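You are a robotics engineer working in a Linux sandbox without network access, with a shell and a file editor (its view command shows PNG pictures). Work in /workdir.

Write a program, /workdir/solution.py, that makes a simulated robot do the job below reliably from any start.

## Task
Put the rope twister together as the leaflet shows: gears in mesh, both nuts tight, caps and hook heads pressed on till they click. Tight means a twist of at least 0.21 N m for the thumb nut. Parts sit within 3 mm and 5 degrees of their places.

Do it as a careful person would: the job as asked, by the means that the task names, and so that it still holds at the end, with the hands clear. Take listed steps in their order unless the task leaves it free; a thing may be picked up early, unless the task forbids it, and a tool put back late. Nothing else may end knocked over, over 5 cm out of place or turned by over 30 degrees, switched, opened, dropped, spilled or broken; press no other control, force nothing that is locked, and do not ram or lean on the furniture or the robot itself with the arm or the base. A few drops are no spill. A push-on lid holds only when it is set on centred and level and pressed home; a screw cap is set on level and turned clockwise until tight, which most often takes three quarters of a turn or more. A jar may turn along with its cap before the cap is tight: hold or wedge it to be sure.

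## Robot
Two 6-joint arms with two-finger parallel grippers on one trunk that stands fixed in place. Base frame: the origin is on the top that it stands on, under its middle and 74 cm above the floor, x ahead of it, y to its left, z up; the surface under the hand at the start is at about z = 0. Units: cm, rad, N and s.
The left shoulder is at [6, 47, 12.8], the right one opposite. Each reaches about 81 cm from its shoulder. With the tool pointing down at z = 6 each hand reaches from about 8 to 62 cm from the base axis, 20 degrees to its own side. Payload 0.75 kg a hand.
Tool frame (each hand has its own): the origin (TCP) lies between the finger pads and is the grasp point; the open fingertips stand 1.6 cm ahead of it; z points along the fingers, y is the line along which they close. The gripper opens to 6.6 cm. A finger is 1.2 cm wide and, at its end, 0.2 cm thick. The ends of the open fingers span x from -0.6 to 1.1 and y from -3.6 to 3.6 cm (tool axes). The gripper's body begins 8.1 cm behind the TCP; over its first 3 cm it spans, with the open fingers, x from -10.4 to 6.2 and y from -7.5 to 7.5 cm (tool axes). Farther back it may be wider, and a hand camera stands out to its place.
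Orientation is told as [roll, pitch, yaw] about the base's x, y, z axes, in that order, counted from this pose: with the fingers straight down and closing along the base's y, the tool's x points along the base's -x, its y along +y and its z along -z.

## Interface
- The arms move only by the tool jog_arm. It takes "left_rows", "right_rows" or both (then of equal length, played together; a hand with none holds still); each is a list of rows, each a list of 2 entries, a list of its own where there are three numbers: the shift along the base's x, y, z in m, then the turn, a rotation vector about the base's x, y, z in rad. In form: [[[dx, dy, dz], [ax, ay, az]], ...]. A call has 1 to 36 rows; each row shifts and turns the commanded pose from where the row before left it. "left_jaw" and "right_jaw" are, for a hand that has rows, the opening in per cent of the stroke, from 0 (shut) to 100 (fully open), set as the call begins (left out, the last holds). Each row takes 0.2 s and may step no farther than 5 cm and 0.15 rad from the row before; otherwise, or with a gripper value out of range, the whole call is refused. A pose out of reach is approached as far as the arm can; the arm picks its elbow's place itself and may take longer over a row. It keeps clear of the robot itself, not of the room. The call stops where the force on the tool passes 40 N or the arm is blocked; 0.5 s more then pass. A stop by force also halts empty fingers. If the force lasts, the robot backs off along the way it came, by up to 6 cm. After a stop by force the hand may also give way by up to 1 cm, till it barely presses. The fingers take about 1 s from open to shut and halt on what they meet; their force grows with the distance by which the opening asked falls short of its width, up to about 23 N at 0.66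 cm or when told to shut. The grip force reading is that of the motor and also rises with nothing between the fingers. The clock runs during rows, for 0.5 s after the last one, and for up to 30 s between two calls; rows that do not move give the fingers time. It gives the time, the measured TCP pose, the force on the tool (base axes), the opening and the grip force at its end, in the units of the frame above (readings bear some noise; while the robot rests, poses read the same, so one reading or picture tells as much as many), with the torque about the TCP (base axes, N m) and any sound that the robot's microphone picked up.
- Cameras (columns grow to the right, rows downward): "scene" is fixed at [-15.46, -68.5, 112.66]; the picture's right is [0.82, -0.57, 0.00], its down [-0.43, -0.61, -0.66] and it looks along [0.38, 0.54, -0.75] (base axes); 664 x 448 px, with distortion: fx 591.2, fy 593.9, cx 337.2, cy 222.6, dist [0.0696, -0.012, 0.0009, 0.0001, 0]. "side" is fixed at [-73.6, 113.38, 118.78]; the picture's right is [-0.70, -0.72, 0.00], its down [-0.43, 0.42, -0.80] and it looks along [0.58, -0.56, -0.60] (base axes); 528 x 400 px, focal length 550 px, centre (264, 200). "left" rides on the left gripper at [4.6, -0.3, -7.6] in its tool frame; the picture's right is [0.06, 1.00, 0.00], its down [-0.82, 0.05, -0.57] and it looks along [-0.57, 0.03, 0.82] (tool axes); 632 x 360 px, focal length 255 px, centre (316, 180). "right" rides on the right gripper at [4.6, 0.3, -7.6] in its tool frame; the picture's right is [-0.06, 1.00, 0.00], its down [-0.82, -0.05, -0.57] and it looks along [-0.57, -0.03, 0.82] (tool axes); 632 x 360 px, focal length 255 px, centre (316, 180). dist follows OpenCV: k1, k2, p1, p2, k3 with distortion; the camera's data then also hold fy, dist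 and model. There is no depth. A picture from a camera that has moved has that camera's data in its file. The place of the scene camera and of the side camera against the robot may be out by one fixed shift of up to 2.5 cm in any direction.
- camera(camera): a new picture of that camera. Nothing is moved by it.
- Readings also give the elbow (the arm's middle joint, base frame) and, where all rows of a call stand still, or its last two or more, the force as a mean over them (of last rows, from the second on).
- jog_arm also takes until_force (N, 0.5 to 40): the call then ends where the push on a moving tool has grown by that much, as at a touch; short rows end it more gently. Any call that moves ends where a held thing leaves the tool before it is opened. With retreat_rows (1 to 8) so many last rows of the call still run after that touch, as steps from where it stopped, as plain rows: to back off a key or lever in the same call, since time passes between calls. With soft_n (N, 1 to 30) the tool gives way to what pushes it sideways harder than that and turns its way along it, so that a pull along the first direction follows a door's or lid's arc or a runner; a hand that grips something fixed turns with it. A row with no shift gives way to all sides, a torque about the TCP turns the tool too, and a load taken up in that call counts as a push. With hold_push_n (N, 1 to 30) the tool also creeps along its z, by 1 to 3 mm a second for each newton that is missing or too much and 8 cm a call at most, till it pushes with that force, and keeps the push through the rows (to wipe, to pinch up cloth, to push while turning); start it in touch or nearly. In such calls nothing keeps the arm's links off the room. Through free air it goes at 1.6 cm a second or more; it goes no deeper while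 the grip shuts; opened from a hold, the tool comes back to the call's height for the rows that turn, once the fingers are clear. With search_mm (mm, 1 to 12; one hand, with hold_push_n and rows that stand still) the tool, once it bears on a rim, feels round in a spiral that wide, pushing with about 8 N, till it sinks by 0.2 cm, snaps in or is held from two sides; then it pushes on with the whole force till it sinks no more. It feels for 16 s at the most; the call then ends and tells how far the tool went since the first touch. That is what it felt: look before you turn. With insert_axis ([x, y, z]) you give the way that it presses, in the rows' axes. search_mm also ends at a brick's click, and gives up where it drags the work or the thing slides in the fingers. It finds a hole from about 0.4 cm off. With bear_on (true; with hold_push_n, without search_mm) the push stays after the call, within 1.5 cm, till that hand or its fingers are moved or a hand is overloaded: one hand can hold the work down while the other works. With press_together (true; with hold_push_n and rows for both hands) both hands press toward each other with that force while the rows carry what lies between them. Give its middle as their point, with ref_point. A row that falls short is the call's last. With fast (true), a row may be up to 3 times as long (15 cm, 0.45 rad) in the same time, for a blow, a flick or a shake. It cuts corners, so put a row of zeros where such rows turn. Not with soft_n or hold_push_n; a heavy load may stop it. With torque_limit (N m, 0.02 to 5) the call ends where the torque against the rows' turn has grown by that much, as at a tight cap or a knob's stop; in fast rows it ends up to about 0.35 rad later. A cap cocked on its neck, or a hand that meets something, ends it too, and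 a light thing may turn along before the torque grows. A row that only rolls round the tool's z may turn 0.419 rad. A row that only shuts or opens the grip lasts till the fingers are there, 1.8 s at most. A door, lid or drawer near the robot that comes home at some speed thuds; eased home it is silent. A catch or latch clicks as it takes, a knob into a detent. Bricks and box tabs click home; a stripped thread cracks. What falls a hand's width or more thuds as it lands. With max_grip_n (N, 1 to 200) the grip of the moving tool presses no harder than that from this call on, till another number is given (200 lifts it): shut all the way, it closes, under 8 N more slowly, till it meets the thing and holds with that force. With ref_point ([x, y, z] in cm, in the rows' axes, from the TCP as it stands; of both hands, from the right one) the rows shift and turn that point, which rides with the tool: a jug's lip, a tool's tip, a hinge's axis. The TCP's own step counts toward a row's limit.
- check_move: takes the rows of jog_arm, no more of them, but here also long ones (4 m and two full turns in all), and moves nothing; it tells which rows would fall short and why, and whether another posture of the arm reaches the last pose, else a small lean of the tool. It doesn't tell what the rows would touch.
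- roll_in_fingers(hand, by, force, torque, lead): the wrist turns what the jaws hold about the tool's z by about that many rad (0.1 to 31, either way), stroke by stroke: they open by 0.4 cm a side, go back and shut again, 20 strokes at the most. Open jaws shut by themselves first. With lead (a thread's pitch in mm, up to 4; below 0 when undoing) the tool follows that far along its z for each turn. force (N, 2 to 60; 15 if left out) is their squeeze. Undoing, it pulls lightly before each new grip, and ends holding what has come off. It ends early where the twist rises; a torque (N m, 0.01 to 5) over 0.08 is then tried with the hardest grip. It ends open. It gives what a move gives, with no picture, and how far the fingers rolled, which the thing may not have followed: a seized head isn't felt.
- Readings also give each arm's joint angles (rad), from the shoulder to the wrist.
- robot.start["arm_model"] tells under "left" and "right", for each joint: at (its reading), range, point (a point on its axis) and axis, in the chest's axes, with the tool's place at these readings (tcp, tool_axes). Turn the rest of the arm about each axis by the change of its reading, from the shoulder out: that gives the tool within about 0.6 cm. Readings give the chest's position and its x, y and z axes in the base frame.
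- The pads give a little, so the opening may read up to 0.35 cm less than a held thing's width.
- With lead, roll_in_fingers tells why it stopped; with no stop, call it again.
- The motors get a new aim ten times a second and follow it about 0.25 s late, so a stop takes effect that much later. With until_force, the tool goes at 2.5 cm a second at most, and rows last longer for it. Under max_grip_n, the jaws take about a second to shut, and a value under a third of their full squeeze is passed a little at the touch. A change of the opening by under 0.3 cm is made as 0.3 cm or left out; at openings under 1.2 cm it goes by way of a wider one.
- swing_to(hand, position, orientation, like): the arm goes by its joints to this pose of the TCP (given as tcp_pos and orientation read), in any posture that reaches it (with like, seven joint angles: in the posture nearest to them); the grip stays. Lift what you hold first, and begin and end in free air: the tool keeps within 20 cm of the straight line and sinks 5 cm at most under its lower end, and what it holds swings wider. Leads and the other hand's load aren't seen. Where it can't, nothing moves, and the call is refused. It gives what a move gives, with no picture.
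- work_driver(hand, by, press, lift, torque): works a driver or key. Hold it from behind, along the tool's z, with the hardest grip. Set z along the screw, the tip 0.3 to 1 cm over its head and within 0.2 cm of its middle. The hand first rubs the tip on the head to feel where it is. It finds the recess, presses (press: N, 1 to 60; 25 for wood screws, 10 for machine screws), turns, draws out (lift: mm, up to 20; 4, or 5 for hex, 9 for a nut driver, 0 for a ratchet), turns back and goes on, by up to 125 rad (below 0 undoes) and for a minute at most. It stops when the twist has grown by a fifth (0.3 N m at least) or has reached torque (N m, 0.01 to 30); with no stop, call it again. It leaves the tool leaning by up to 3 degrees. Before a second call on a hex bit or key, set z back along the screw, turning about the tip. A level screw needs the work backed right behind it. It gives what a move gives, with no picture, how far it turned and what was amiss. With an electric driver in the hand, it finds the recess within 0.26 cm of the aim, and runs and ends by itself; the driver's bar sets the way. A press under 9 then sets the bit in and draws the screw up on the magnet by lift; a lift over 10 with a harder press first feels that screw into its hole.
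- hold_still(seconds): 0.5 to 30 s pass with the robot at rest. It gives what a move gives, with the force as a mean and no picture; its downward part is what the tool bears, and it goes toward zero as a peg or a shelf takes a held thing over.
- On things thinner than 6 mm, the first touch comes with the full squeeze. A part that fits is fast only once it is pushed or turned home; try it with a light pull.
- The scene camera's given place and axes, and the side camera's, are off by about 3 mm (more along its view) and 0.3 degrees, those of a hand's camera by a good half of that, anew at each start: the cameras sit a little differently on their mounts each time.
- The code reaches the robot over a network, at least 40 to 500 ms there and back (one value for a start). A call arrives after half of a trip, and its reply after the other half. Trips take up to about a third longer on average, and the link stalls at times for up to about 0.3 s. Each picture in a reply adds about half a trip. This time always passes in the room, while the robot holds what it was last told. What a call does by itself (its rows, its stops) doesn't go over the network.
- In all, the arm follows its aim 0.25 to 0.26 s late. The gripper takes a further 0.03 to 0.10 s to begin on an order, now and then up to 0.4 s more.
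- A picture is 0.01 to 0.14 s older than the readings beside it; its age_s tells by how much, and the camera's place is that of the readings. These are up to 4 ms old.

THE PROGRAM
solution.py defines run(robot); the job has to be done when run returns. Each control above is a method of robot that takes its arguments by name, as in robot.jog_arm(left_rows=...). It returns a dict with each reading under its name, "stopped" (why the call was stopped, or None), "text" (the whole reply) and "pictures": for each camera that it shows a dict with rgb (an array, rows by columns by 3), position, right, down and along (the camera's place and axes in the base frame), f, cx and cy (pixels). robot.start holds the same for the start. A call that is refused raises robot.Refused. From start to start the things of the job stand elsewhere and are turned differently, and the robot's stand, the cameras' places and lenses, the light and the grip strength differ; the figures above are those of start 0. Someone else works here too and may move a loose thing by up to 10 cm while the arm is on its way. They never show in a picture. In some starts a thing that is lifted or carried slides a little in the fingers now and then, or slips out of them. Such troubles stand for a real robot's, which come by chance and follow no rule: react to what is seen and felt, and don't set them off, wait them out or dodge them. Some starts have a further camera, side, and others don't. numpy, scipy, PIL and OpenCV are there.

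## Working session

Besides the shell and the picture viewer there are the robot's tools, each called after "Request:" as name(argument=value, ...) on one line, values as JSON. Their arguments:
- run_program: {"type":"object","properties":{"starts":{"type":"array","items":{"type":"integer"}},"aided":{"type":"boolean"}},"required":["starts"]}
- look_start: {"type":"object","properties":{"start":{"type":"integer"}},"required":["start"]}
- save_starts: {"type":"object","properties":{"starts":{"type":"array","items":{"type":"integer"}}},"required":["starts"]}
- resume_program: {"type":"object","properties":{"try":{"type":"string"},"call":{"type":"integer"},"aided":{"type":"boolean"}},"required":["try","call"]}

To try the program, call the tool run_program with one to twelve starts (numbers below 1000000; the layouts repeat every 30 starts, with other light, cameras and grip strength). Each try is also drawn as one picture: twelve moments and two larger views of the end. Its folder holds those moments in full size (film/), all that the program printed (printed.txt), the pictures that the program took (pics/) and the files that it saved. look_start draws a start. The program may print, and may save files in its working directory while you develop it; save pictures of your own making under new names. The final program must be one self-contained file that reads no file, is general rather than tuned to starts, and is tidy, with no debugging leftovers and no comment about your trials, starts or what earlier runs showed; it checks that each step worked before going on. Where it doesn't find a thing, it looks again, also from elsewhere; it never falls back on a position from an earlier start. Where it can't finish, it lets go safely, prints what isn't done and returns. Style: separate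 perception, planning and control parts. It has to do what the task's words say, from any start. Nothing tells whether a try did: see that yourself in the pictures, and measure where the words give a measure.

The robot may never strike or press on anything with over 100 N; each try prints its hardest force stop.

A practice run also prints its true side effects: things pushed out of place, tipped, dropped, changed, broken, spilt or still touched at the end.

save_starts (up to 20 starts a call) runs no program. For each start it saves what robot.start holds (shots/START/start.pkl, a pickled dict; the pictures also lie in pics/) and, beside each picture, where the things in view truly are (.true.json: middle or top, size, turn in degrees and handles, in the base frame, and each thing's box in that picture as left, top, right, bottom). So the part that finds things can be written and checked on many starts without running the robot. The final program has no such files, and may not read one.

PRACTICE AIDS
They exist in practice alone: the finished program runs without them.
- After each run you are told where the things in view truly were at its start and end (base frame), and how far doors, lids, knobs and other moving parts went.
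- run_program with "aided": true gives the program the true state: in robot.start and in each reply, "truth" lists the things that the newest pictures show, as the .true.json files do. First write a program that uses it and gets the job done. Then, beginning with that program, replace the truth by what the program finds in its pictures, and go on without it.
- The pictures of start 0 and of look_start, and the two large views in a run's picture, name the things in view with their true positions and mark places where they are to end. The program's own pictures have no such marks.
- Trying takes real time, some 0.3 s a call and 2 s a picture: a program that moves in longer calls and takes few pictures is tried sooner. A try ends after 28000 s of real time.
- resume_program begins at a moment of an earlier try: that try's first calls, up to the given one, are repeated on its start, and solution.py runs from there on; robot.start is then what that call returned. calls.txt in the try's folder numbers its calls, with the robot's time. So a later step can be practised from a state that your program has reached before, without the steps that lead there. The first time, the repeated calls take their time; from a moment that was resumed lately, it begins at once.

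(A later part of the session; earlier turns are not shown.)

```bash
cd /workdir; cat src/d_arm_model.py src/m_arm.py src/e_bench.py
```

```text
# ======================================================================================
# Perception: where the hands truly are
# ======================================================================================

class Chain:
    """An arm's nominal kinematics, in the terms of its motor readings."""

    UPRIGHT, FOLDED = 1.375, 3.337

    def __init__(self, start, hand):
        model = start["arm_model"][hand]
        self.used = [i for i, axis in enumerate(model["axis"]) if any(axis)]
        chest = pose(np.array(start["chest axes"]).T, start["chest position"])
        self.zero = np.array(model["at"])[self.used]
        self.limits = np.array(model["range"])[self.used]
        self.points = apply(chest, np.array(model["point"])[self.used])
        self.axes = unit(np.array(model["axis"])[self.used] @ chest[:3, :3].T)
        self.end = chest @ pose(Rotation.from_matrix(np.array(model["tool_axes"]).T).as_matrix(), model["tcp"])
        self.shoulder = self.points[1]
        self.upper_arm, self.forearm = norm(self.points[2] - self.points[1]), norm(self.points[4] - self.points[2])
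        self.hand_length = norm(self.end[:3, 3] - self.points[4])

    def links(self, joints):
        """The tool's pose, and a point on each joint's axis with its direction."""
        rotation, shift = np.eye(3), np.zeros(3)
        points, axes = np.empty((6, 3)), np.empty((6, 3))
        for i, angle in enumerate(joints - self.zero):
            points[i], axes[i] = rotation @ self.points[i] + shift, rotation @ self.axes[i]
            rotation = rotation @ turn(self.axes[i] * angle)
            shift = points[i] - rotation @ self.points[i]
        return pose(rotation, shift) @ self.end, points, axes

    def tool(self, joints):
        return self.links(joints)[0]

    def motion(self, joints):
        """The tool's shift and turn per unit turn of each joint."""
        tool, points, axes = self.links(joints)
        return np.vstack([np.cross(axes, tool[:3, 3] - points).T, axes.T])

    def solve(self, goal, joints, forward=None):
        """The joints near the given ones that put the tool at the goal, or None."""
        joints = np.array(joints, float)
        for _ in range(40):
            error = difference(goal, (forward or self.tool)(joints))
            if np.abs(error * (1, 1, 1, 20, 20, 20)).max() < 1e-3:
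                return joints
            step = np.linalg.lstsq(self.motion(joints), error, rcond=1e-4)[0]
            joints += step * min(1, 0.4 / np.abs(step).max())
        return None

    def allowed(self, joints, margin):
        inside = (joints > self.limits[:, 0] + margin) & (joints < self.limits[:, 1] - margin)
        return joints if inside.all() else None

    def wrist(self, goal):
        return goal[:3, 3] - self.hand_length * goal[:3, 2] - self.shoulder

    def stretch(self, goal):
        """The share of its full length to which the arm has to stretch for a goal."""
        return norm(self.wrist(goal)) / (self.upper_arm + self.forearm)

    def posture(self, goal):
        """The joints that put the tool at the goal with the elbow up, or None."""
        wrist = self.wrist(goal)
        if self.stretch(goal) > 0.992:
            return None
        spans = self.upper_arm, self.forearm, norm(wrist)
        elbow = np.arccos(np.clip((spans[0] ** 2 + spans[1] ** 2 - spans[2] ** 2) / (2 * spans[0] * spans[1]), -1, 1))
        rise = np.arctan2(wrist[2], norm(wrist[:2])) + np.arcsin(spans[1] * np.sin(elbow) / spans[2])
        heading = np.sign(self.axes[0, 2]) * np.arctan2(wrist[1], wrist[0])
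        joints = np.array([heading, self.UPRIGHT - rise, self.FOLDED - elbow, 0, 0, 0])
        straight, _, axes = self.links(joints)
        bend = np.cross(axes[4], straight[:3, 2])
        along, down, aside = np.array([straight[:3, 2], bend, np.cross(axes[3], bend)]) @ goal[:3, 2]
        joints[3:5] = np.arctan2(aside, down), np.arctan2(np.hypot(aside, down), along)
        unrolled, _, axes = self.links(joints)
        joints[5] = turn_vector(goal[:3, :3] @ unrolled[:3, :3].T) @ axes[5]
        return joints

    def read(self, reply, hand):
        """The joints that agree best with the read joints and the read tool pose."""
        joints = np.array(reply[hand + "_joint angles"])[self.used]
        told = pose(Rotation.from_euler("xyz", reply[hand + "_orientation"]).as_matrix() @ FINGERS_DOWN,
                    reply[hand + "_tcp_pos"])
        trust = np.repeat([100, 2000], 3)
        rows = np.vstack([self.motion(joints) * trust[:, None], 1600 * np.eye(6)])
        errors = np.r_[difference(told, self.tool(joints)) * trust, np.zeros(6)]
        return joints + np.linalg.lstsq(rows, errors, rcond=None)[0]

    def loads(self, joints):
        """The weight's torque on each joint, roughly, and that of a weight on the camera's side."""
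        tool, points, axes = self.links(joints)
        centres = np.vstack([points[0], (points[1:5] + points[2:6]) / 2, tool[:3, 3] - 13 * tool[:3, 2]])
        masses = np.array([0, 0.8, 0.9, 0.5, 0.3, 0.6])
        borne = np.cumsum(masses[::-1])[::-1]
        levers = np.cumsum((masses[:, None] * centres)[::-1], axis=0)[::-1] - borne[:, None] * points
        return (0.1 * (axes[:, 1] * levers[:, 0] - axes[:, 0] * levers[:, 1]),
                axes[:, 1] * tool[0, 0] - axes[:, 0] * tool[1, 0])


class Calibration:
    """Maps an arm's motor readings to the true pose of its tool and its camera."""

    OFFSETS, SAG, SIDE_SAG, GAIN, STAND, MOUNT = (slice(6 * i, 6 * i + 6) for i in range(6))
    LENS = slice(36, 40)
    SPREAD = np.r_[0.002, 0.015, 0.02, 0.06, 0.02, 0.03, np.full(6, 0.003), np.full(6, 0.002), np.full(6, 0.005),
                   3, 3, 0.15, 0.004, 0.004, 0.1, 0.03, 0.03, 0.05, 0.002, 0.002, 0.002, 1.5, 0.7, 0.7, 0.003]
    SCATTER = np.r_[0.015, 0.015, 0.015, 0.001, 0.001, 0.001]
    BATCH = 7

    def __init__(self, chain, hand):
        self.chain, self.hand, self.foot = chain, hand, upright(*chain.shoulder[:2])
        self.expected = np.zeros(len(self.SPREAD))
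        self.x = self.expected.copy()
        self.information = np.diag(self.SPREAD ** -2)
        self.sightings, self.count = [], 0

    def mount(self, x=None):
        return NOMINAL_MOUNT[self.hand] @ nudge((self.x if x is None else x)[self.MOUNT])

    def tool(self, joints, x=None, loads=None):
        x = self.x if x is None else x
        weight, side = self.chain.loads(joints) if loads is None else loads
        bent = (joints + x[self.OFFSETS] + x[self.SAG] * weight + x[self.SIDE_SAG] * side
                + x[self.GAIN] * (joints - self.chain.zero))
        return self.stand(x) @ self.chain.tool(bent)

    def stand(self, x=None):
        """The move from where the arm is meant to stand to where it does."""
        return self.foot @ nudge((self.x if x is None else x)[self.STAND]) @ inverse(self.foot)

    def anchor(self):
        """Moves the frame so that this arm's foot stands where it is meant to. Returns that move."""
        stand = nudge(self.x[self.STAND])
        back = inverse(upright(*stand[:2, 3], 0, yaw_of(stand)))
        change = difference(back @ stand, np.eye(4)) - self.x[self.STAND]
        self.x[self.STAND] += change
        self.expected[self.STAND] += change
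        return self.foot @ back @ inverse(self.foot)

    def stretch(self, goal):
        return self.chain.stretch(inverse(self.stand()) @ goal)

    def rough_solve(self, goal):
        """About the joints that put the true tool at the goal, or None if they are near their limits."""
        joints = self.chain.posture(inverse(self.stand()) @ goal)
        return None if joints is None else self.chain.allowed(joints - self.x[self.OFFSETS], 0.2)

    def solve(self, goal):
        """The joints, with the elbow up and within their limits, that put the true tool at the goal, or None."""
        joints = self.chain.posture(inverse(self.stand()) @ goal)
        joints = None if joints is None else self.chain.solve(goal, joints, self.tool)
        return None if joints is None else self.chain.allowed(joints, 0.04)

    def locate(self, picture):
        """Gives a picture the pose, lens and finger mask that this calibration predicts."""
        picture.pose = self.tool(picture.joints) @ self.mount()
        picture.lens = picture.given_lens + self.x[self.LENS]
        picture.cover_fingers(self.mount())

    def learn_mount(self, pictures):
        """Finds the camera's seat on the hand from the fingers' edges."""
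        views = [(p, Fingers(p.opening), lambda x: inverse(NOMINAL_MOUNT[self.hand] @ nudge(x)), ()) for p in pictures]
        for picture in pictures:
            picture.open = np.ones_like(picture.open)
        fit = fit_edges(views, np.zeros(6), (0.17, 0.17, 0.25, 0.003, 0.003, 0.003), (16, 12, 8, 4, 2, 1.5))
        self.expected[self.MOUNT] = self.x[self.MOUNT] = fit.x
        return fit.support > 0.6

    def add_sighting(self, picture, matches, base, to_camera):
        """Learns from what a picture of the base says about the camera's pose and lens."""
        errors, slopes = jacobian(
            lambda v: matches.misfit(picture, nudge(v) @ to_camera, picture.lens + v[6:]), np.zeros(10))
        root = np.sqrt(matches.weights / (1 + (errors / PIXEL_NOISE) ** 2)) / (3 * PIXEL_NOISE)
        square = np.linalg.qr(np.c_[slopes, errors] * root[:, None], mode="r")[:10]
        blur = square[:, :6] * self.SCATTER
        square = np.linalg.solve(np.linalg.cholesky(np.eye(10) + blur @ blur.T), square)
        self.sightings.append((picture.joints, self.chain.loads(picture.joints), base @ inverse(to_camera),
                               picture.lens - picture.given_lens, square))
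        self.count += 1
        for _ in range(2):
            information = self.refit()
        if self.count >= self.BATCH:
            self.expected, self.information, self.sightings = self.x.copy(), information, []

    def refit(self):
        """One step of the fit to the open sightings; the older ones are summed up in the expectation."""
        def misfit(x):
            mount, rows = self.mount(x), []
            for joints, loads, seen, lens, square in self.sightings:
                change = inverse(self.tool(joints, x, loads) @ mount) @ seen
                rows.append(square @ np.r_[change[:3, 3], cv2.Rodrigues(change[:3, :3])[0].ravel(),
                                           x[self.LENS] - lens, 1])
            return np.concatenate(rows)
        errors, slopes = jacobian(misfit, self.x, 1e-4)
        trust = np.repeat(1 / (1 + np.sum(errors.reshape(-1, 10) ** 2, axis=1) / 60), 10)
        information = slopes.T @ (slopes * trust[:, None]) + self.information
        self.x = self.x - np.linalg.solve(
            information, slopes.T @ (trust * errors) + self.information @ (self.x - self.expected))
        return information


# ======================================================================================
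# Control: one arm
# ======================================================================================

class Trouble(Exception):
    """A step did not work out."""


class Arm:
    """Moves one arm to true poses and takes its pictures.

    Friction leaves each joint short of its command by up to its slack. Fine moves therefore end
    with a run-in that turns every joint the same way each time, so that what remains repeats."""

    SLACK = np.array([0.004, 0.018, 0.010, 0.010, 0.007, 0.006])
    SWERVE = np.array([0.005, 0.006, 0.0, 0.014, 0.0, 0.012])
    RUN_IN = np.array([0.0, 0.2, 0.5, 0.9, 1.3, 1.7, 2.1])
    LIFTING = np.array([False, True, True, False, True, False])
    STROKE = 6.6

    def __init__(self, robot, hand):
        self.robot, self.hand = robot, hand
        self.chain = Chain(robot.start, hand)
        self.calibration = Calibration(self.chain, hand)
        self.note(robot.start)
        self.command = self.joints

    def note(self, reply):
        self.reply = reply
        self.joints = self.chain.read(reply, self.hand)
        self.opening = reply[self.hand + "_opening"]
        return reply

    @property
    def tool(self):
        return self.calibration.tool(self.joints)

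    def solve(self, goal):
        joints = self.calibration.solve(goal)
        if joints is None:
            raise Trouble(f"the {self.hand} arm cannot reach {np.round(goal[:3, 3])}")
        return joints

    def look(self):
        picture = Picture(self.robot.camera(camera=self.hand)["pictures"][self.hand], self.opening)
        picture.joints = self.joints
        self.calibration.locate(picture)
        return picture

    def play(self, path, opening=None, **options):
        """Commands the path's joints, one row each. Returns why the arm was stopped, or None."""
        if opening is not None:
            options[self.hand + "_jaw"] = float(np.clip(100 * opening / self.STROKE, 0, 100))
        for first in range(0, len(path), 36):
            tools = [self.chain.tool(joints) for joints in [self.command, *path[first:first + 36]]]
            steps = [difference(after, before) for before, after in zip(tools, tools[1:])]
            options[self.hand + "_rows"] = [[(step[:3] / 100).tolist(), step[3:].tolist()] for step in steps]
            stopped = self.note(self.robot.jog_arm(**options))["stopped"]
            self.command = self.joints if stopped else path[first:first + 36][-1]
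            if stopped:
                return stopped
        return None

    def paced(self, waypoints, pace):
        """Rows through the waypoints, no longer than the pace, that start and end gently."""
        corners = np.array([self.command, *waypoints])
        share = np.linspace(0, 1, 9)[1:, None]
        fine = np.vstack([corners[:1]] + [a + share * (b - a) for a, b in zip(corners, corners[1:])])
        tools = [self.chain.tool(joints) for joints in fine]
        steps = np.array([difference(after, before) for before, after in zip(tools, tools[1:])])
        lengths = np.maximum(np.linalg.norm(steps[:, :3], axis=1), 32 * np.linalg.norm(steps[:, 3:], axis=1))
        run = np.r_[0, np.cumsum(lengths + 1e-9)]
        count = int(run[-1] / pace) + 2
        rate = np.r_[0.5, np.ones(count - 1), 0.5]
        at = np.cumsum(rate) / rate.sum() * run[-1]
        return list(np.stack([np.interp(at, run, column) for column in fine.T], axis=1))

    def travel(self, goals, pace=4.0, opening=None):
        """Goes through the poses, to within a centimetre or so."""
        waypoints = [self.solve(goal) for goal in goals]
        if self.play(self.paced(waypoints, pace), opening):
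            raise Trouble(f"the {self.hand} arm was stopped on its way")
        self.command = np.clip(self.command, self.joints - 1.5 * self.SLACK, self.joints + 1.5 * self.SLACK)

    def senses(self, joints):
        """The way each joint turns in a run-in: as when the tool sinks, and so that sideways moves cancel."""
        motion = self.chain.motion(joints)
        senses = np.where(self.LIFTING, np.sign(np.linalg.lstsq(motion, np.r_[-UP, 0, 0, 0], rcond=1e-3)[0]), 1)
        senses[3] = -1 if motion[:3, 0] @ motion[:3, 3] > 0 else 1
        return senses

    def line(self, start, offsets, joints):
        """The joints for the tool's pose moved by each offset in turn; they stay where it is out of reach."""
        path = [joints]
        for offset in offsets:
            found = self.chain.solve(upright(*offset) @ start, path[-1], self.calibration.tool)
            path.append(path[-1] if found is None else found)
        return np.array(path[1:])

    def run_in(self, goal, opening=None):
        joints = self.solve(goal)
        senses = self.senses(joints)
        path = self.line(goal, self.RUN_IN[:, None] * UP, joints)
        path -= senses * self.SWERVE * np.clip(2 * self.RUN_IN / self.RUN_IN[-1] - 0.6, 0, 1)[:, None]
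        back = self.paced([path[-1] - senses * self.SLACK], 2.0)
        if self.play(back + list(path[::-1] + senses * self.SLACK), opening):
            raise Trouble(f"the {self.hand} arm was stopped near its goal")
        self.command = self.joints + senses * self.SLACK

    def miss(self, goal):
        error = difference(goal, self.tool)
        return max(norm(error[:2]), abs(error[2]) / 2, 6 * norm(error[3:]))

    def settle(self, goal, tolerance, opening=None):
        for _ in range(4):
            self.run_in(goal, opening)
            if self.miss(goal) < tolerance:
                return

    def sink(self, depth, pace=0.35, **options):
        """Goes on straight down after a run-in. Returns why the arm was stopped, or None."""
        slack = self.senses(self.joints) * self.SLACK
        steps = np.linspace(0, depth, int(depth / pace) + 2)[1:]
        joints = self.command - slack
        return self.play(self.line(self.calibration.tool(joints), -steps[:, None] * UP, joints) + slack, **options)

    def rise(self, height, pace=1.2):
        """Goes straight up from where the tool is, first taking up the slack of the joints that reverse."""
        slack = -self.senses(self.joints) * self.SLACK * self.LIFTING
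        steps = np.linspace(0, height, int(height / pace) + 2)
        if self.play(self.line(self.tool, steps[:, None] * UP, self.joints) + slack):
            raise Trouble(f"the {self.hand} arm was stopped as it rose")

    def grip(self, opening):
        self.play([self.command], opening)


# ======================================================================================
# Perception: the base and the parts
# ======================================================================================

class Bench:
    """What is known of the table: the base, the loose parts and those that are fitted."""

    def __init__(self):
        self.base = self.leaflet = None
        self.loose, self.fitted = [], []
        self.ground, self.bare = np.zeros(TableMap.SIZE), np.zeros(TableMap.SIZE, bool)

    def fitted_one(self, kind):
        return next(thing for thing in self.fitted if thing.kind is kind)

    def missing(self):
        """How many parts of each kind are neither fitted nor known to lie on the table."""
        known = [thing.kind for thing in self.loose + self.fitted]
        return {kind: kind.count - known.count(kind) for kind in KINDS}

    def map_ground(self, table, feet):
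        """Notes the heights of all that is no part: the robot, the leaflet and whatever else lies about."""
        def within(centre, radius):
            return np.linalg.norm(TableMap.XY - centre, axis=-1) < radius
        parts = np.any([within(thing.xy, thing.kind.shape.radius + 1.8) for thing in self.loose] + [
            TableMap.inside(self.base, BASE_OUTLINE[0] - 1.8, BASE_OUTLINE[2] + 1.8)], axis=0)
        clutter = cv2.morphologyEx(((table.odd > 0.7) & ~parts).astype(np.uint8), cv2.MORPH_OPEN, np.ones((5, 5)))
        layers = [2.5 * clutter] + [height * within(np.mean(feet, axis=0) - TRUNK_SETBACK, radius)
                                    for radius, height in TRUNK]
        layers += [height * within(foot, radius) for foot in feet for radius, height in ARM_FOOT]
        if self.leaflet is not None:
            depth = (TableMap.XY - self.leaflet[:2, 3]) @ self.leaflet[:2, 0]
            under = TableMap.inside(self.leaflet, (0, -LEAFLET_WIDTH / 2), (LEAFLET_DEPTH, LEAFLET_WIDTH / 2))
            layers.append(under * np.minimum(1 + LEAFLET_SLOPE * depth, LEAFLET_HEIGHT))
        self.ground = np.max(layers, axis=0)
        self.bare = (table.seen > 0.3) & (self.ground == 0)

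    def is_free(self, xy):
        if self.leaflet is None:
            return True
        depth, aside, _ = apply(inverse(self.leaflet), [*xy, 0])
        return depth < 0 or abs(aside) > LEAFLET_WIDTH / 2

    def blockers(self, picture, apart=None, base=True):
        to_camera = inverse(picture.pose)
        found = [(thing.kind.shape, to_camera @ thing.pose) for thing in self.fitted if thing is not apart]
        return found + [(BASE, to_camera @ self.base)] * base

    def find_base(self, calibration, picture):
        """Searches a picture from straight above for the base."""
        middle = picture.on_level([picture.lens[1:3] - (0, 50)], BASE_TOP)[0]
        trials = [inverse(picture.pose) @ upright(*middle, yaw) @ upright(-2, 0)
                  for yaw in np.radians(np.arange(0, 360, 5))]
        fits = []
        for _, rough in sweep(picture, BASE, trials, 120, 4)[:6]:
            trials = [rough @ upright(0, 0, z, yaw) for z in (-1.5, 0, 1.5) for yaw in (-0.04, 0, 0.04)]
            fits.append(fit_base(picture, sweep(picture, BASE, trials, 8, 2)[0][1], 1.5, ()))
        fit, to_camera = max(fits, key=lambda found: found[0].support)
        if fit.support < 0.6:
            return False
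        seen = picture.pose @ to_camera
        self.base = upright(*seen[:2, 3], BASE_TOP, yaw_of(seen))
        calibration.add_sighting(picture, fit.matches[0], self.base, to_camera)
        return True

    def sight_base(self, calibration, picture, held=()):
        """Corrects a picture's pose, and the calibration, by the base if the picture shows it."""
        to_camera = inverse(picture.pose) @ self.base
        blockers = self.blockers(picture, base=False) + list(held)
        if calibration.count < 4:
            trials = [to_camera @ upright(0, 0, z, yaw) for z in (-1, 0, 1) for yaw in np.linspace(-0.06, 0.06, 5)]
            found, doubt = sweep(picture, BASE, trials, 40, 2, blockers), 1.0
        else:
            found, doubt = sweep(picture, BASE, [to_camera], 6, 1, blockers), 0.15
        if not found:
            return False
        fit, to_camera = fit_base(picture, found[0][1], doubt, blockers)
        if fit.support < 0.55 or fit.amount < 40:
            return False
        calibration.add_sighting(picture, fit.matches[0], self.base, to_camera)
        calibration.locate(picture)
        return True


def fit_base(picture, to_camera, doubt, blockers):
    reaches = (8, 6, 4, 3, 2, 1.5) if doubt > 0.5 else (3, 2, 1.5, 1.5)
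    fit = fit_edges([(picture, BASE, lambda x: nudge(x) @ to_camera, blockers)], np.zeros(6),
                    np.repeat([doubt, doubt / 20], 3), reaches)
    return fit, nudge(fit.x) @ to_camera


def yaw_trials(kind):
    if not kind.period:
        return [0.0]
    return np.arange(0, kind.period, 0.2 / kind.shape.radius)


def fit_pose(kind, pictures, guess, spread, reaches, blockers=lambda picture: ()):
    """Refines a part's pose; the spread is that of its shift and turn in its own axes."""
    views = [(p, kind.shape, lambda x, near=inverse(p.pose) @ guess: near @ nudge(x), blockers(p)) for p in pictures]
    fit = fit_edges(views, np.zeros(6), spread, reaches)
    return fit, guess @ nudge(fit.x)


def search_standing(kind, picture, guess, reach, yaws, blockers=lambda picture: ()):
    """The best fit of a part that stands at the guess's height, up to reach cm from it, or None."""
    scale = picture.lens[0] / norm(picture.pose[:3, 3] - guess[:3, 3])
    trials = [inverse(picture.pose) @ guess @ upright(0, 0, 0, yaw) for yaw in yaws]
    found = sweep(picture, kind.shape, trials, int(reach * scale) + 1, 1 + (reach * scale > 25), blockers(picture))
    fits = []
    for score, to_camera in found[:3]:
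        if score < 0.93 * found[0][0]:
            break
        seen = picture.pose @ to_camera
        foot = picture.on_level(picture.pixels([seen[:3, 3]]), guess[2, 3])[0]
        fits.append(fit_pose(kind, [picture], upright(*foot, yaw_of(seen)), (0.5, 0.5, 0.12, 0.004, 0.004, 0.15),
                             (4, 3, 2, 1.5, 1.5), blockers))
    return max(fits, key=lambda found: found[0].support, default=None)
```

```bash
cd /workdir; cat src/c_edges.py src/f_parts.py
```

```text
# ======================================================================================
# Perception: pictures and edge fitting
# ======================================================================================

NOMINAL_MOUNT = {"left": nudge([4.66, -0.275, -7.593, -0.4901, -0.4619, 1.4597]),
                 "right": nudge([4.645, 0.28, -7.62, -0.4687, -0.4981, 1.5744])}
FINGER_EDGES = np.array([[[0.60, -0.007, 1.625], [-0.05, -0.007, 1.625]],
                         [[-0.24, 0.012, 1.445], [-2.18, 0.555, -3.887]],
                         [[0.824, 0.243, 1.543], [1.424, 1.543, -1.436]]])
FINGER_HULLS = (np.array([[1.0, 0, 1.63], [-0.17, 0, 1.63], [-2.9, 0.76, -5.9], [-2.9, 9, -5.9], [1.85, 2.45, -3.5]]),
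                np.array([[2.93, 0.6, -4.69], [2.93, 9, -4.69], [-2.9, 9, -5.9], [-2.9, 0.76, -5.9]]))
PIXEL_NOISE = 0.45


def on_fingers(points, opening):
    """Points of one shut finger, placed on both fingers at an opening."""
    return [(points + [0, opening / 2, 0]) * [1, side, 1] for side in (-1, 1)]


class Picture:
    """A hand camera's picture with its lens and the readings that go with it."""

    def __init__(self, data, opening):
        self.rgb, self.opening = data["rgb"], opening
        self.given_lens = self.lens = np.array([data["f"], data["cx"] - 0.5, data["cy"] - 0.5, 0.0])
        axes = Rotation.from_matrix(np.array([data["right"], data["down"], data["along"]]).T).as_matrix()
        self.given_pose = self.pose = pose(axes, data["position"])
        self.open = np.ones(self.rgb.shape[:2], bool)

    @property
    @lru_cache(maxsize=4)
    def smooth(self):
        return cv2.GaussianBlur(self.rgb.astype(np.float32), (0, 0), 0.6)

    def project(self, points, lens=None):
        """The pixels of points given in the camera's frame."""
        focal, cx, cy, bend = self.lens if lens is None else lens
        flat = points[:, :2] / np.maximum(points[:, 2:], 0.3)
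        spread = np.minimum(np.sum(flat * flat, axis=1, keepdims=True), 3)
        return focal * flat * (1 + bend * spread) + (cx, cy)

    def pixels(self, points):
        return self.project(apply(inverse(self.pose), points))

    def on_level(self, pixels, height):
        """Where the rays through the pixels meet a level plane."""
        flat = (np.asarray(pixels, float) - self.lens[1:3]) / self.lens[0]
        flat = flat / (1 + self.lens[3] * np.sum(flat * flat, axis=1, keepdims=True))
        rays = np.c_[flat, np.ones(len(flat))] @ self.pose[:3, :3].T
        return self.pose[:3, 3] + rays * (height - self.pose[2, 3]) / np.minimum(rays[:, 2:], -1e-3)

    def cover_fingers(self, mount):
        mask = np.zeros(self.open.shape, np.uint8)
        for hull in FINGER_HULLS:
            for points in on_fingers(hull, self.opening):
                cv2.fillPoly(mask, [np.rint(self.project(apply(inverse(mount), points))).astype(np.int32)], 1)
        self.open = cv2.dilate(mask, cv2.getStructuringElement(cv2.MORPH_ELLIPSE, (7, 7))) == 0

    def shows(self, pixels, border=3):
        rows, columns = self.open.shape
        inside = np.all((pixels >= border) & (pixels <= (columns - 1 - border, rows - 1 - border)), axis=1)
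        index = np.rint(np.clip(pixels, 0, (columns - 1, rows - 1))).astype(int)
        return inside & self.open[index[:, 1], index[:, 0]]

    def quality(self, points):
        """How well the picture shows each point: 1 from near and steeply above, 0 if not at all."""
        seen_from, ray = apply(inverse(self.pose), points), self.pose[:3, 3] - points
        distance = np.linalg.norm(ray, axis=1)
        shown = self.shows(self.project(seen_from)) & (seen_from[:, 2] > 3)
        return shown * np.clip((ray[:, 2] / distance - 0.5) / 0.3, 0, 1) * np.minimum(25 / distance, 1) ** 3

    def sample(self, pixels, image=None):
        grid = pixels.astype(np.float32)
        return cv2.remap(self.smooth if image is None else image, grid[..., 0], grid[..., 1],
                         cv2.INTER_CUBIC, borderMode=cv2.BORDER_REPLICATE)

    def edge_maps(self, corner, size):
        """For each of eight directions, how much each pixel of a window looks like an edge across it."""
        def window(image):
            shift = np.array([[1, 0, -corner[0]], [0, 1, -corner[1]]], float)
            return cv2.warpAffine(image, shift, [int(n) for n in size], flags=cv2.INTER_NEAREST)
        shown = cv2.erode(window(self.open.astype(np.uint8)), np.ones((3, 3), np.uint8))
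        dx, dy = (cv2.Sobel(window(self.smooth), cv2.CV_32F, *order, scale=1 / 8) for order in ((1, 0), (0, 1)))
        xx, xy, yy = (np.einsum("ijk,ijk->ij", a, b) for a, b in ((dx, dx), (dx, dy), (dy, dy)))
        slopes = [np.sqrt(np.maximum(c * c * xx + 2 * c * s * xy + s * s * yy, 0))
                  for c, s in polar(1.0, np.arange(8) * np.pi / 8).tolist()]
        maps = [np.maximum(slopes[k] - slopes[k - 4] - 1.5, 0) for k in range(8)]
        return np.stack([m / (m + 8) * shown for m in maps])

    def find_edges(self, pixels, normals, reach):
        """The offset and the strength of the most likely colour edge along each normal."""
        steps = np.arange(-reach - 1, reach + 1.01, 0.5)
        line = pixels[:, None] + steps[:, None] * normals[:, None]
        along = np.c_[-normals[:, 1], normals[:, 0]][:, None]
        profile = sum(self.sample(line + k * along) for k in (-0.8, 0, 0.8)) / 3
        slope = np.linalg.norm(profile[:, 2:] - profile[:, :-2], axis=2)
        before, here, after = slope[:, :-2], slope[:, 1:-1], slope[:, 2:]
        merit = np.where((here >= before) & (here > after), here * np.exp(-0.75 * (steps[2:-2] / reach) ** 2), 0)
        best = np.arange(len(pixels)), merit.argmax(axis=1)
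        bend = np.minimum(before[best] - 2 * here[best] + after[best], -1e-6)
        offset = steps[2:-2][best[1]] + 0.5 * np.clip(0.5 * (before[best] - after[best]) / bend, -0.5, 0.5)
        return offset, np.where(merit[best] > 0, here[best], 0)


@dataclass
class Matches:
    """Model edge points and the picture's edges that were found near them."""
    points: np.ndarray
    pixels: np.ndarray
    normals: np.ndarray
    weights: np.ndarray
    feature: np.ndarray
    expected: np.ndarray

    def misfit(self, picture, to_camera, lens=None):
        return np.sum((picture.project(apply(to_camera, self.points), lens) - self.pixels) * self.normals, axis=1)


def visible_edges(picture, shape, to_camera, blockers=()):
    """Points, pixels, normals, feature numbers and scale (pixels per cm) of a shape's edges in view.

    Blockers are pairs of a shape and its pose in the camera's frame."""
    points, tangents, feature = shape.edges(inverse(to_camera)[:3, 3])
    seen_from = apply(to_camera, points)
    pixels = picture.project(seen_from)
    keep = picture.shows(pixels) & (seen_from[:, 2] > 2)
    for other, placed in blockers:
        local = inverse(placed)
        keep[keep] = ~other.hides(apply(local, seen_from[keep]), local[:3, 3], 0.09)
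    points, pixels = points[keep], pixels[keep]
    run = (picture.project(apply(to_camera, points + 0.01 * tangents[keep])) - pixels) / 0.01
    return points, pixels, unit(np.c_[run[:, 1], -run[:, 0]]), feature[keep], np.linalg.norm(run, axis=1)


def match(picture, shape, to_camera, reach, blockers=()):
    points, pixels, normals, feature, scale = visible_edges(picture, shape, to_camera, blockers)
    expected = np.minimum(scale / 14, 1)
    if not len(points):
        return Matches(points, pixels, normals, expected, feature, expected)
    offset, strength = picture.find_edges(pixels, normals, reach)
    weights = expected * np.clip((strength - 3) / 9, 0, 1)
    return Matches(points, pixels + offset[:, None] * normals, normals, weights, feature, expected)


def sweep(picture, shape, poses, reach, slack=1, blockers=()):
    """Slides each trial pose (in the camera's frame) over the picture by up to reach pixels.

    Returns the scores and the slid poses, best first. Slack is the misfit in pixels that goes unpunished."""
    views = [(to_camera, *visible_edges(picture, shape, to_camera, blockers)) for to_camera in poses]
    views = [view for view in views if len(view[1]) >= 8]
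    if not views:
        return []
    cells = np.rint(np.vstack([view[2] for view in views])).astype(int)
    corner = cells.min(axis=0) - reach - slack - 2
    maps = picture.edge_maps(corner, cells.max(axis=0) + reach + slack + 3 - corner)
    maps = np.array([cv2.blur(cv2.dilate(m, np.ones((2 * slack + 1,) * 2, np.uint8)), (3, 3)) for m in maps])
    steps = np.arange(-(reach // slack), reach // slack + 1) * slack
    shifts = np.stack(np.meshgrid(steps, steps), axis=-1).reshape(-1, 2)
    trials = []
    for to_camera, points, pixels, normals, _, scale in views:
        weights = np.minimum(scale / 14, 1)
        direction = np.rint(np.arctan2(normals[:, 1], normals[:, 0]) / (np.pi / 8)).astype(int) % 8
        cell = np.rint(pixels).astype(int) - corner
        index = np.ravel_multi_index((direction, cell[:, 1], cell[:, 0]), maps.shape)
        scores = maps.ravel()[index + (shifts @ (1, maps.shape[2]))[:, None]] @ weights / (weights.sum() + 5)
        middle = apply(to_camera, points).mean(axis=0)
        aim = middle / middle[2] + np.r_[shifts[scores.argmax()] / picture.lens[0], 0]
        trials.append((float(scores.max()), pose(turn(np.cross(unit(middle), unit(aim))), np.zeros(3)) @ to_camera))
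    return sorted(trials, key=lambda trial: -trial[0])


@dataclass
class Fit:
    """The outcome of an edge fit; support is the share of the expected edges that were found."""
    x: np.ndarray
    information: np.ndarray
    support: float
    amount: float
    matches: list


def fit_edges(views, start, spread, reaches, centre=None):
    """Finds the parameters that lay shapes over their pictures.

    A view is (picture, shape, placing, blockers); placing maps the parameters to the shape's
    pose in the camera's frame. The parameters are drawn to the centre (zero) within their spread."""
    x = np.array(start, float)
    centre = np.zeros(len(x)) if centre is None else centre
    prior = np.diag(np.asarray(spread, float) ** -2)
    for reach in reaches:
        found = [match(picture, shape, placing(x), reach, blockers) for picture, shape, placing, blockers in views]
        weights = np.concatenate([m.weights for m in found])

        def misfit(values):
            return np.concatenate([m.misfit(view[0], view[2](values)) for m, view in zip(found, views)])
        errors, slopes = jacobian(misfit, x)
        step, scale = np.zeros(len(x)), max(reach / 4, PIXEL_NOISE)
        for widening in (3, 1.5, 1, 1, 1):
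            trust = weights / (1 + ((errors + slopes @ step) / (scale * widening)) ** 2) / scale ** 2
            information = slopes.T @ (slopes * trust[:, None])
            step = -np.linalg.solve(information + prior, slopes.T @ (trust * errors) + prior @ (x - centre))
        x = x + step
    amount = float(np.sum(weights * (np.abs(errors + slopes @ step) < 1)))
    return Fit(x, information, amount / max(sum(m.expected.sum() for m in found), 1e-6), amount, found)


class Fingers:
    """The straight edges of both fingers at an opening, as a shape for the edge fit."""

    def __init__(self, opening):
        share = [np.linspace(0, 1, count)[:, None] for count in (8, 36, 24)]
        points = np.vstack([a + s * (b - a) for (a, b), s in zip(FINGER_EDGES, share)])
        tangents = np.vstack([np.tile(unit(b - a), (len(s), 1)) for (a, b), s in zip(FINGER_EDGES, share)])
        self.points = np.vstack(on_fingers(points, opening))
        self.tangents = np.vstack(on_fingers(tangents, 0))

    def edges(self, eye):
        return self.points, self.tangents, np.zeros(len(self.points), int)


class TableMap:
    """How little each spot of the table looks like bare table, as voted by several pictures."""

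    CELL, CORNER, SIZE = 0.25, np.array([-6.0, -36.0]), (312, 384)
    XY = CORNER + CELL * np.moveaxis(np.indices(SIZE), 0, -1)

    def __init__(self, pictures, base):
        self.on_base = self.inside(base, BASE_OUTLINE[0] - 0.3, BASE_OUTLINE[2] + 0.3)
        votes, self.seen = np.zeros(self.SIZE), np.zeros(self.SIZE)
        for picture in pictures:
            odd, weight = self.vote(picture)
            votes, self.seen = votes + odd * weight, self.seen + weight
        self.odd = (votes / (self.seen + 0.02)).astype(np.float32)

    @classmethod
    def inside(cls, frame, low, high):
        """Which cells lie in a rectangle that is given in a frame."""
        local = (cls.XY - frame[:2, 3]) @ frame[:2, :2]
        return np.all((local > low) & (local < high), axis=-1)

    @classmethod
    def cells(cls, xy):
        index = np.rint(np.clip((xy - cls.CORNER) / cls.CELL, 0, np.array(cls.SIZE) - 1)).astype(int)
        return index[..., 0], index[..., 1]

    def vote(self, picture):
        points = np.c_[self.XY.reshape(-1, 2), np.full(self.on_base.size, 0.6)]
        weight = picture.quality(points).reshape(self.SIZE)
        if np.sum(weight[~self.on_base] > 0.1) < 100:
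            return 0.0, 0.0
        pixels = picture.pixels(points).reshape(*self.SIZE, 2)
        colour = np.log(picture.smooth + 15)
        light = colour.mean(axis=2)
        chroma = picture.sample(pixels, colour - light[..., None])
        chroma -= np.median(chroma[(weight > 0.1) & ~self.on_base], axis=0)
        levels = np.clip((light - 2.7) * 87, 0, 255).astype(np.uint8)
        contrast = cv2.morphologyEx(cv2.absdiff(levels, cv2.medianBlur(levels, 51)), cv2.MORPH_CLOSE, np.ones((5, 5)))
        odd = np.maximum(np.linalg.norm(chroma, axis=2) / 0.1, picture.sample(pixels, contrast) / 10) - 0.45
        return np.clip(odd, 0, 1), weight

    def contrast(self, within, around):
        """By how much the cells under one mask stand out from those under another, at each cell."""
        kernel = (within / within.sum() - around / around.sum()).astype(np.float32)
        return cv2.filter2D(self.odd, -1, kernel, borderType=cv2.BORDER_CONSTANT)

    def spots(self, inner, outer):
        """The middles of whatever looks like a ring or disc with these radii, clearest first."""
        span = int((outer + 2.2) / self.CELL)
        radius = self.CELL * np.hypot(*np.mgrid[-span:span + 1, -span:span + 1])
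        around = (radius > outer + 1.0) & (radius < outer + 2.0) | (radius < inner - 0.8)
        score = self.contrast((radius >= inner) & (radius <= outer), around)
        peaks = (score >= cv2.dilate(score, np.ones((span + 1,) * 2, np.uint8))) & (score > 0.3) & ~self.on_base
        return self.XY[peaks][np.argsort(-score[peaks])]

    def find_leaflet(self):
        """The frame at the middle of the leaflet's foot, with x pointing into it, or None."""
        span = int((LEAFLET_WIDTH / 2 + 4) / self.CELL)
        offsets = self.CELL * np.moveaxis(np.mgrid[-span:span + 1, -span:span + 1], 0, -1)
        found = []
        for yaw in np.linspace(-0.15, 0.15, 11):
            depth, aside = np.moveaxis(offsets @ turn(UP * yaw)[:2, :2], -1, 0)
            beyond = np.maximum(-depth, np.abs(aside) - LEAFLET_WIDTH / 2)
            near = depth < 6
            score = self.contrast(near & (beyond < 0.3) & (beyond > -0.7), near & (beyond > 1.2) & (beyond < 2.5))
            score[self.on_base] = 0
            found.append((score.max(), upright(*self.XY.reshape(-1, 2)[score.argmax()], 0, yaw)))
        score, frame = max(found, key=lambda trial: trial[0])
        return frame if score > 0.45 else None


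SIZE_CLASSES = (((3.7, 6.7), (HORSESHOE,)),
                ((0.0, 3.4), (CENTRE_GEAR, CRANK_GEAR)),
                ((0.0, 1.0), (SMALL_GEAR, NUT, HOOK, SPACER, CAP)))


def best_views(pictures, xy, radius, count):
    """The pictures that show most of a disc on the table best."""
    rim = np.c_[xy + polar(radius, np.arange(12) * np.pi / 6), np.ones(12)]
    qualities = [picture.quality(rim) for picture in pictures]
    merits = [q.mean() * np.mean(q > 0) ** 3 * (np.mean(q > 0) > 0.45) for q in qualities]
    return [pictures[i] for i in np.argsort(merits)[::-1][:count] if merits[i] > 0.02]


def has_tone(kind, picture, placed):
    """Whether the top of a part that stands there has its kind's colour."""
    angles = np.arange(16) * np.pi / 8
    top, table = (np.median(np.log(np.maximum(picture.sample(picture.pixels(apply(
        placed, np.c_[polar(radius, angles), np.full(16, z)]))[None])[0], 0) + 15), axis=0)
        for radius, z in ((0.36 * kind.width, kind.shape.height), (kind.shape.radius + 1.2, 0)))
    change = top - table
    return all(low < value < high for value, (low, high) in zip((change.mean(), change[0] - change[2]), kind.tone))


def recognise(kinds, views, xy, blockers):
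    """The score and the thing that explain best what stands near a spot."""
    def scored(kind, picture, guess, reach, yaws):
        found = search_standing(kind, picture, guess, reach, yaws, blockers)
        if found is None:
            return 0.0, guess
        return found[0].support - 0.25 * (not has_tone(kind, picture, found[1])), found[1]

    first = [(*scored(kind, views[0], upright(*xy), 1.4, yaw_trials(kind)), kind) for kind in kinds]
    results = []
    for score, placed, kind in sorted(first, key=lambda trial: -trial[0])[:2]:
        standing = upright(*placed[:2, 3], 0, yaw_of(placed))
        others = [scored(kind, view, standing, 0.5, [0.0])[0] for view in views[1:] if score > 0.35]
        results.append((np.mean([score, max(others, default=score - 0.05)]), Thing(kind, standing)))
    return max(results, key=lambda result: result[0])


def find_parts(pictures, table, bench, wanted):
    """The parts that the pictures show standing on the table, as many of each kind as are wanted at most."""
    found = []
    for (inner, outer), kinds in SIZE_CLASSES:
        for xy in table.spots(inner, outer):
            sure = [thing.kind for score, thing in found if score > 0.8]
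            if all(sure.count(kind) >= wanted[kind] for kind in kinds):
                break
            views = best_views(pictures, xy, outer + 0.6, 3)
            if views and bench.is_free(xy) and not any(thing.covers(xy, 0.6) for _, thing in found):
                score, thing = recognise(kinds, views, xy, bench.blockers)
                if score > 0.66 and not any(other.covers(thing.xy, 0.6) for _, other in found):
                    found.append((score, thing))
    found.sort(key=lambda result: -result[0])
    return [thing for kind in KINDS for thing in [thing for _, thing in found if thing.kind is kind][:wanted[kind]]]
```

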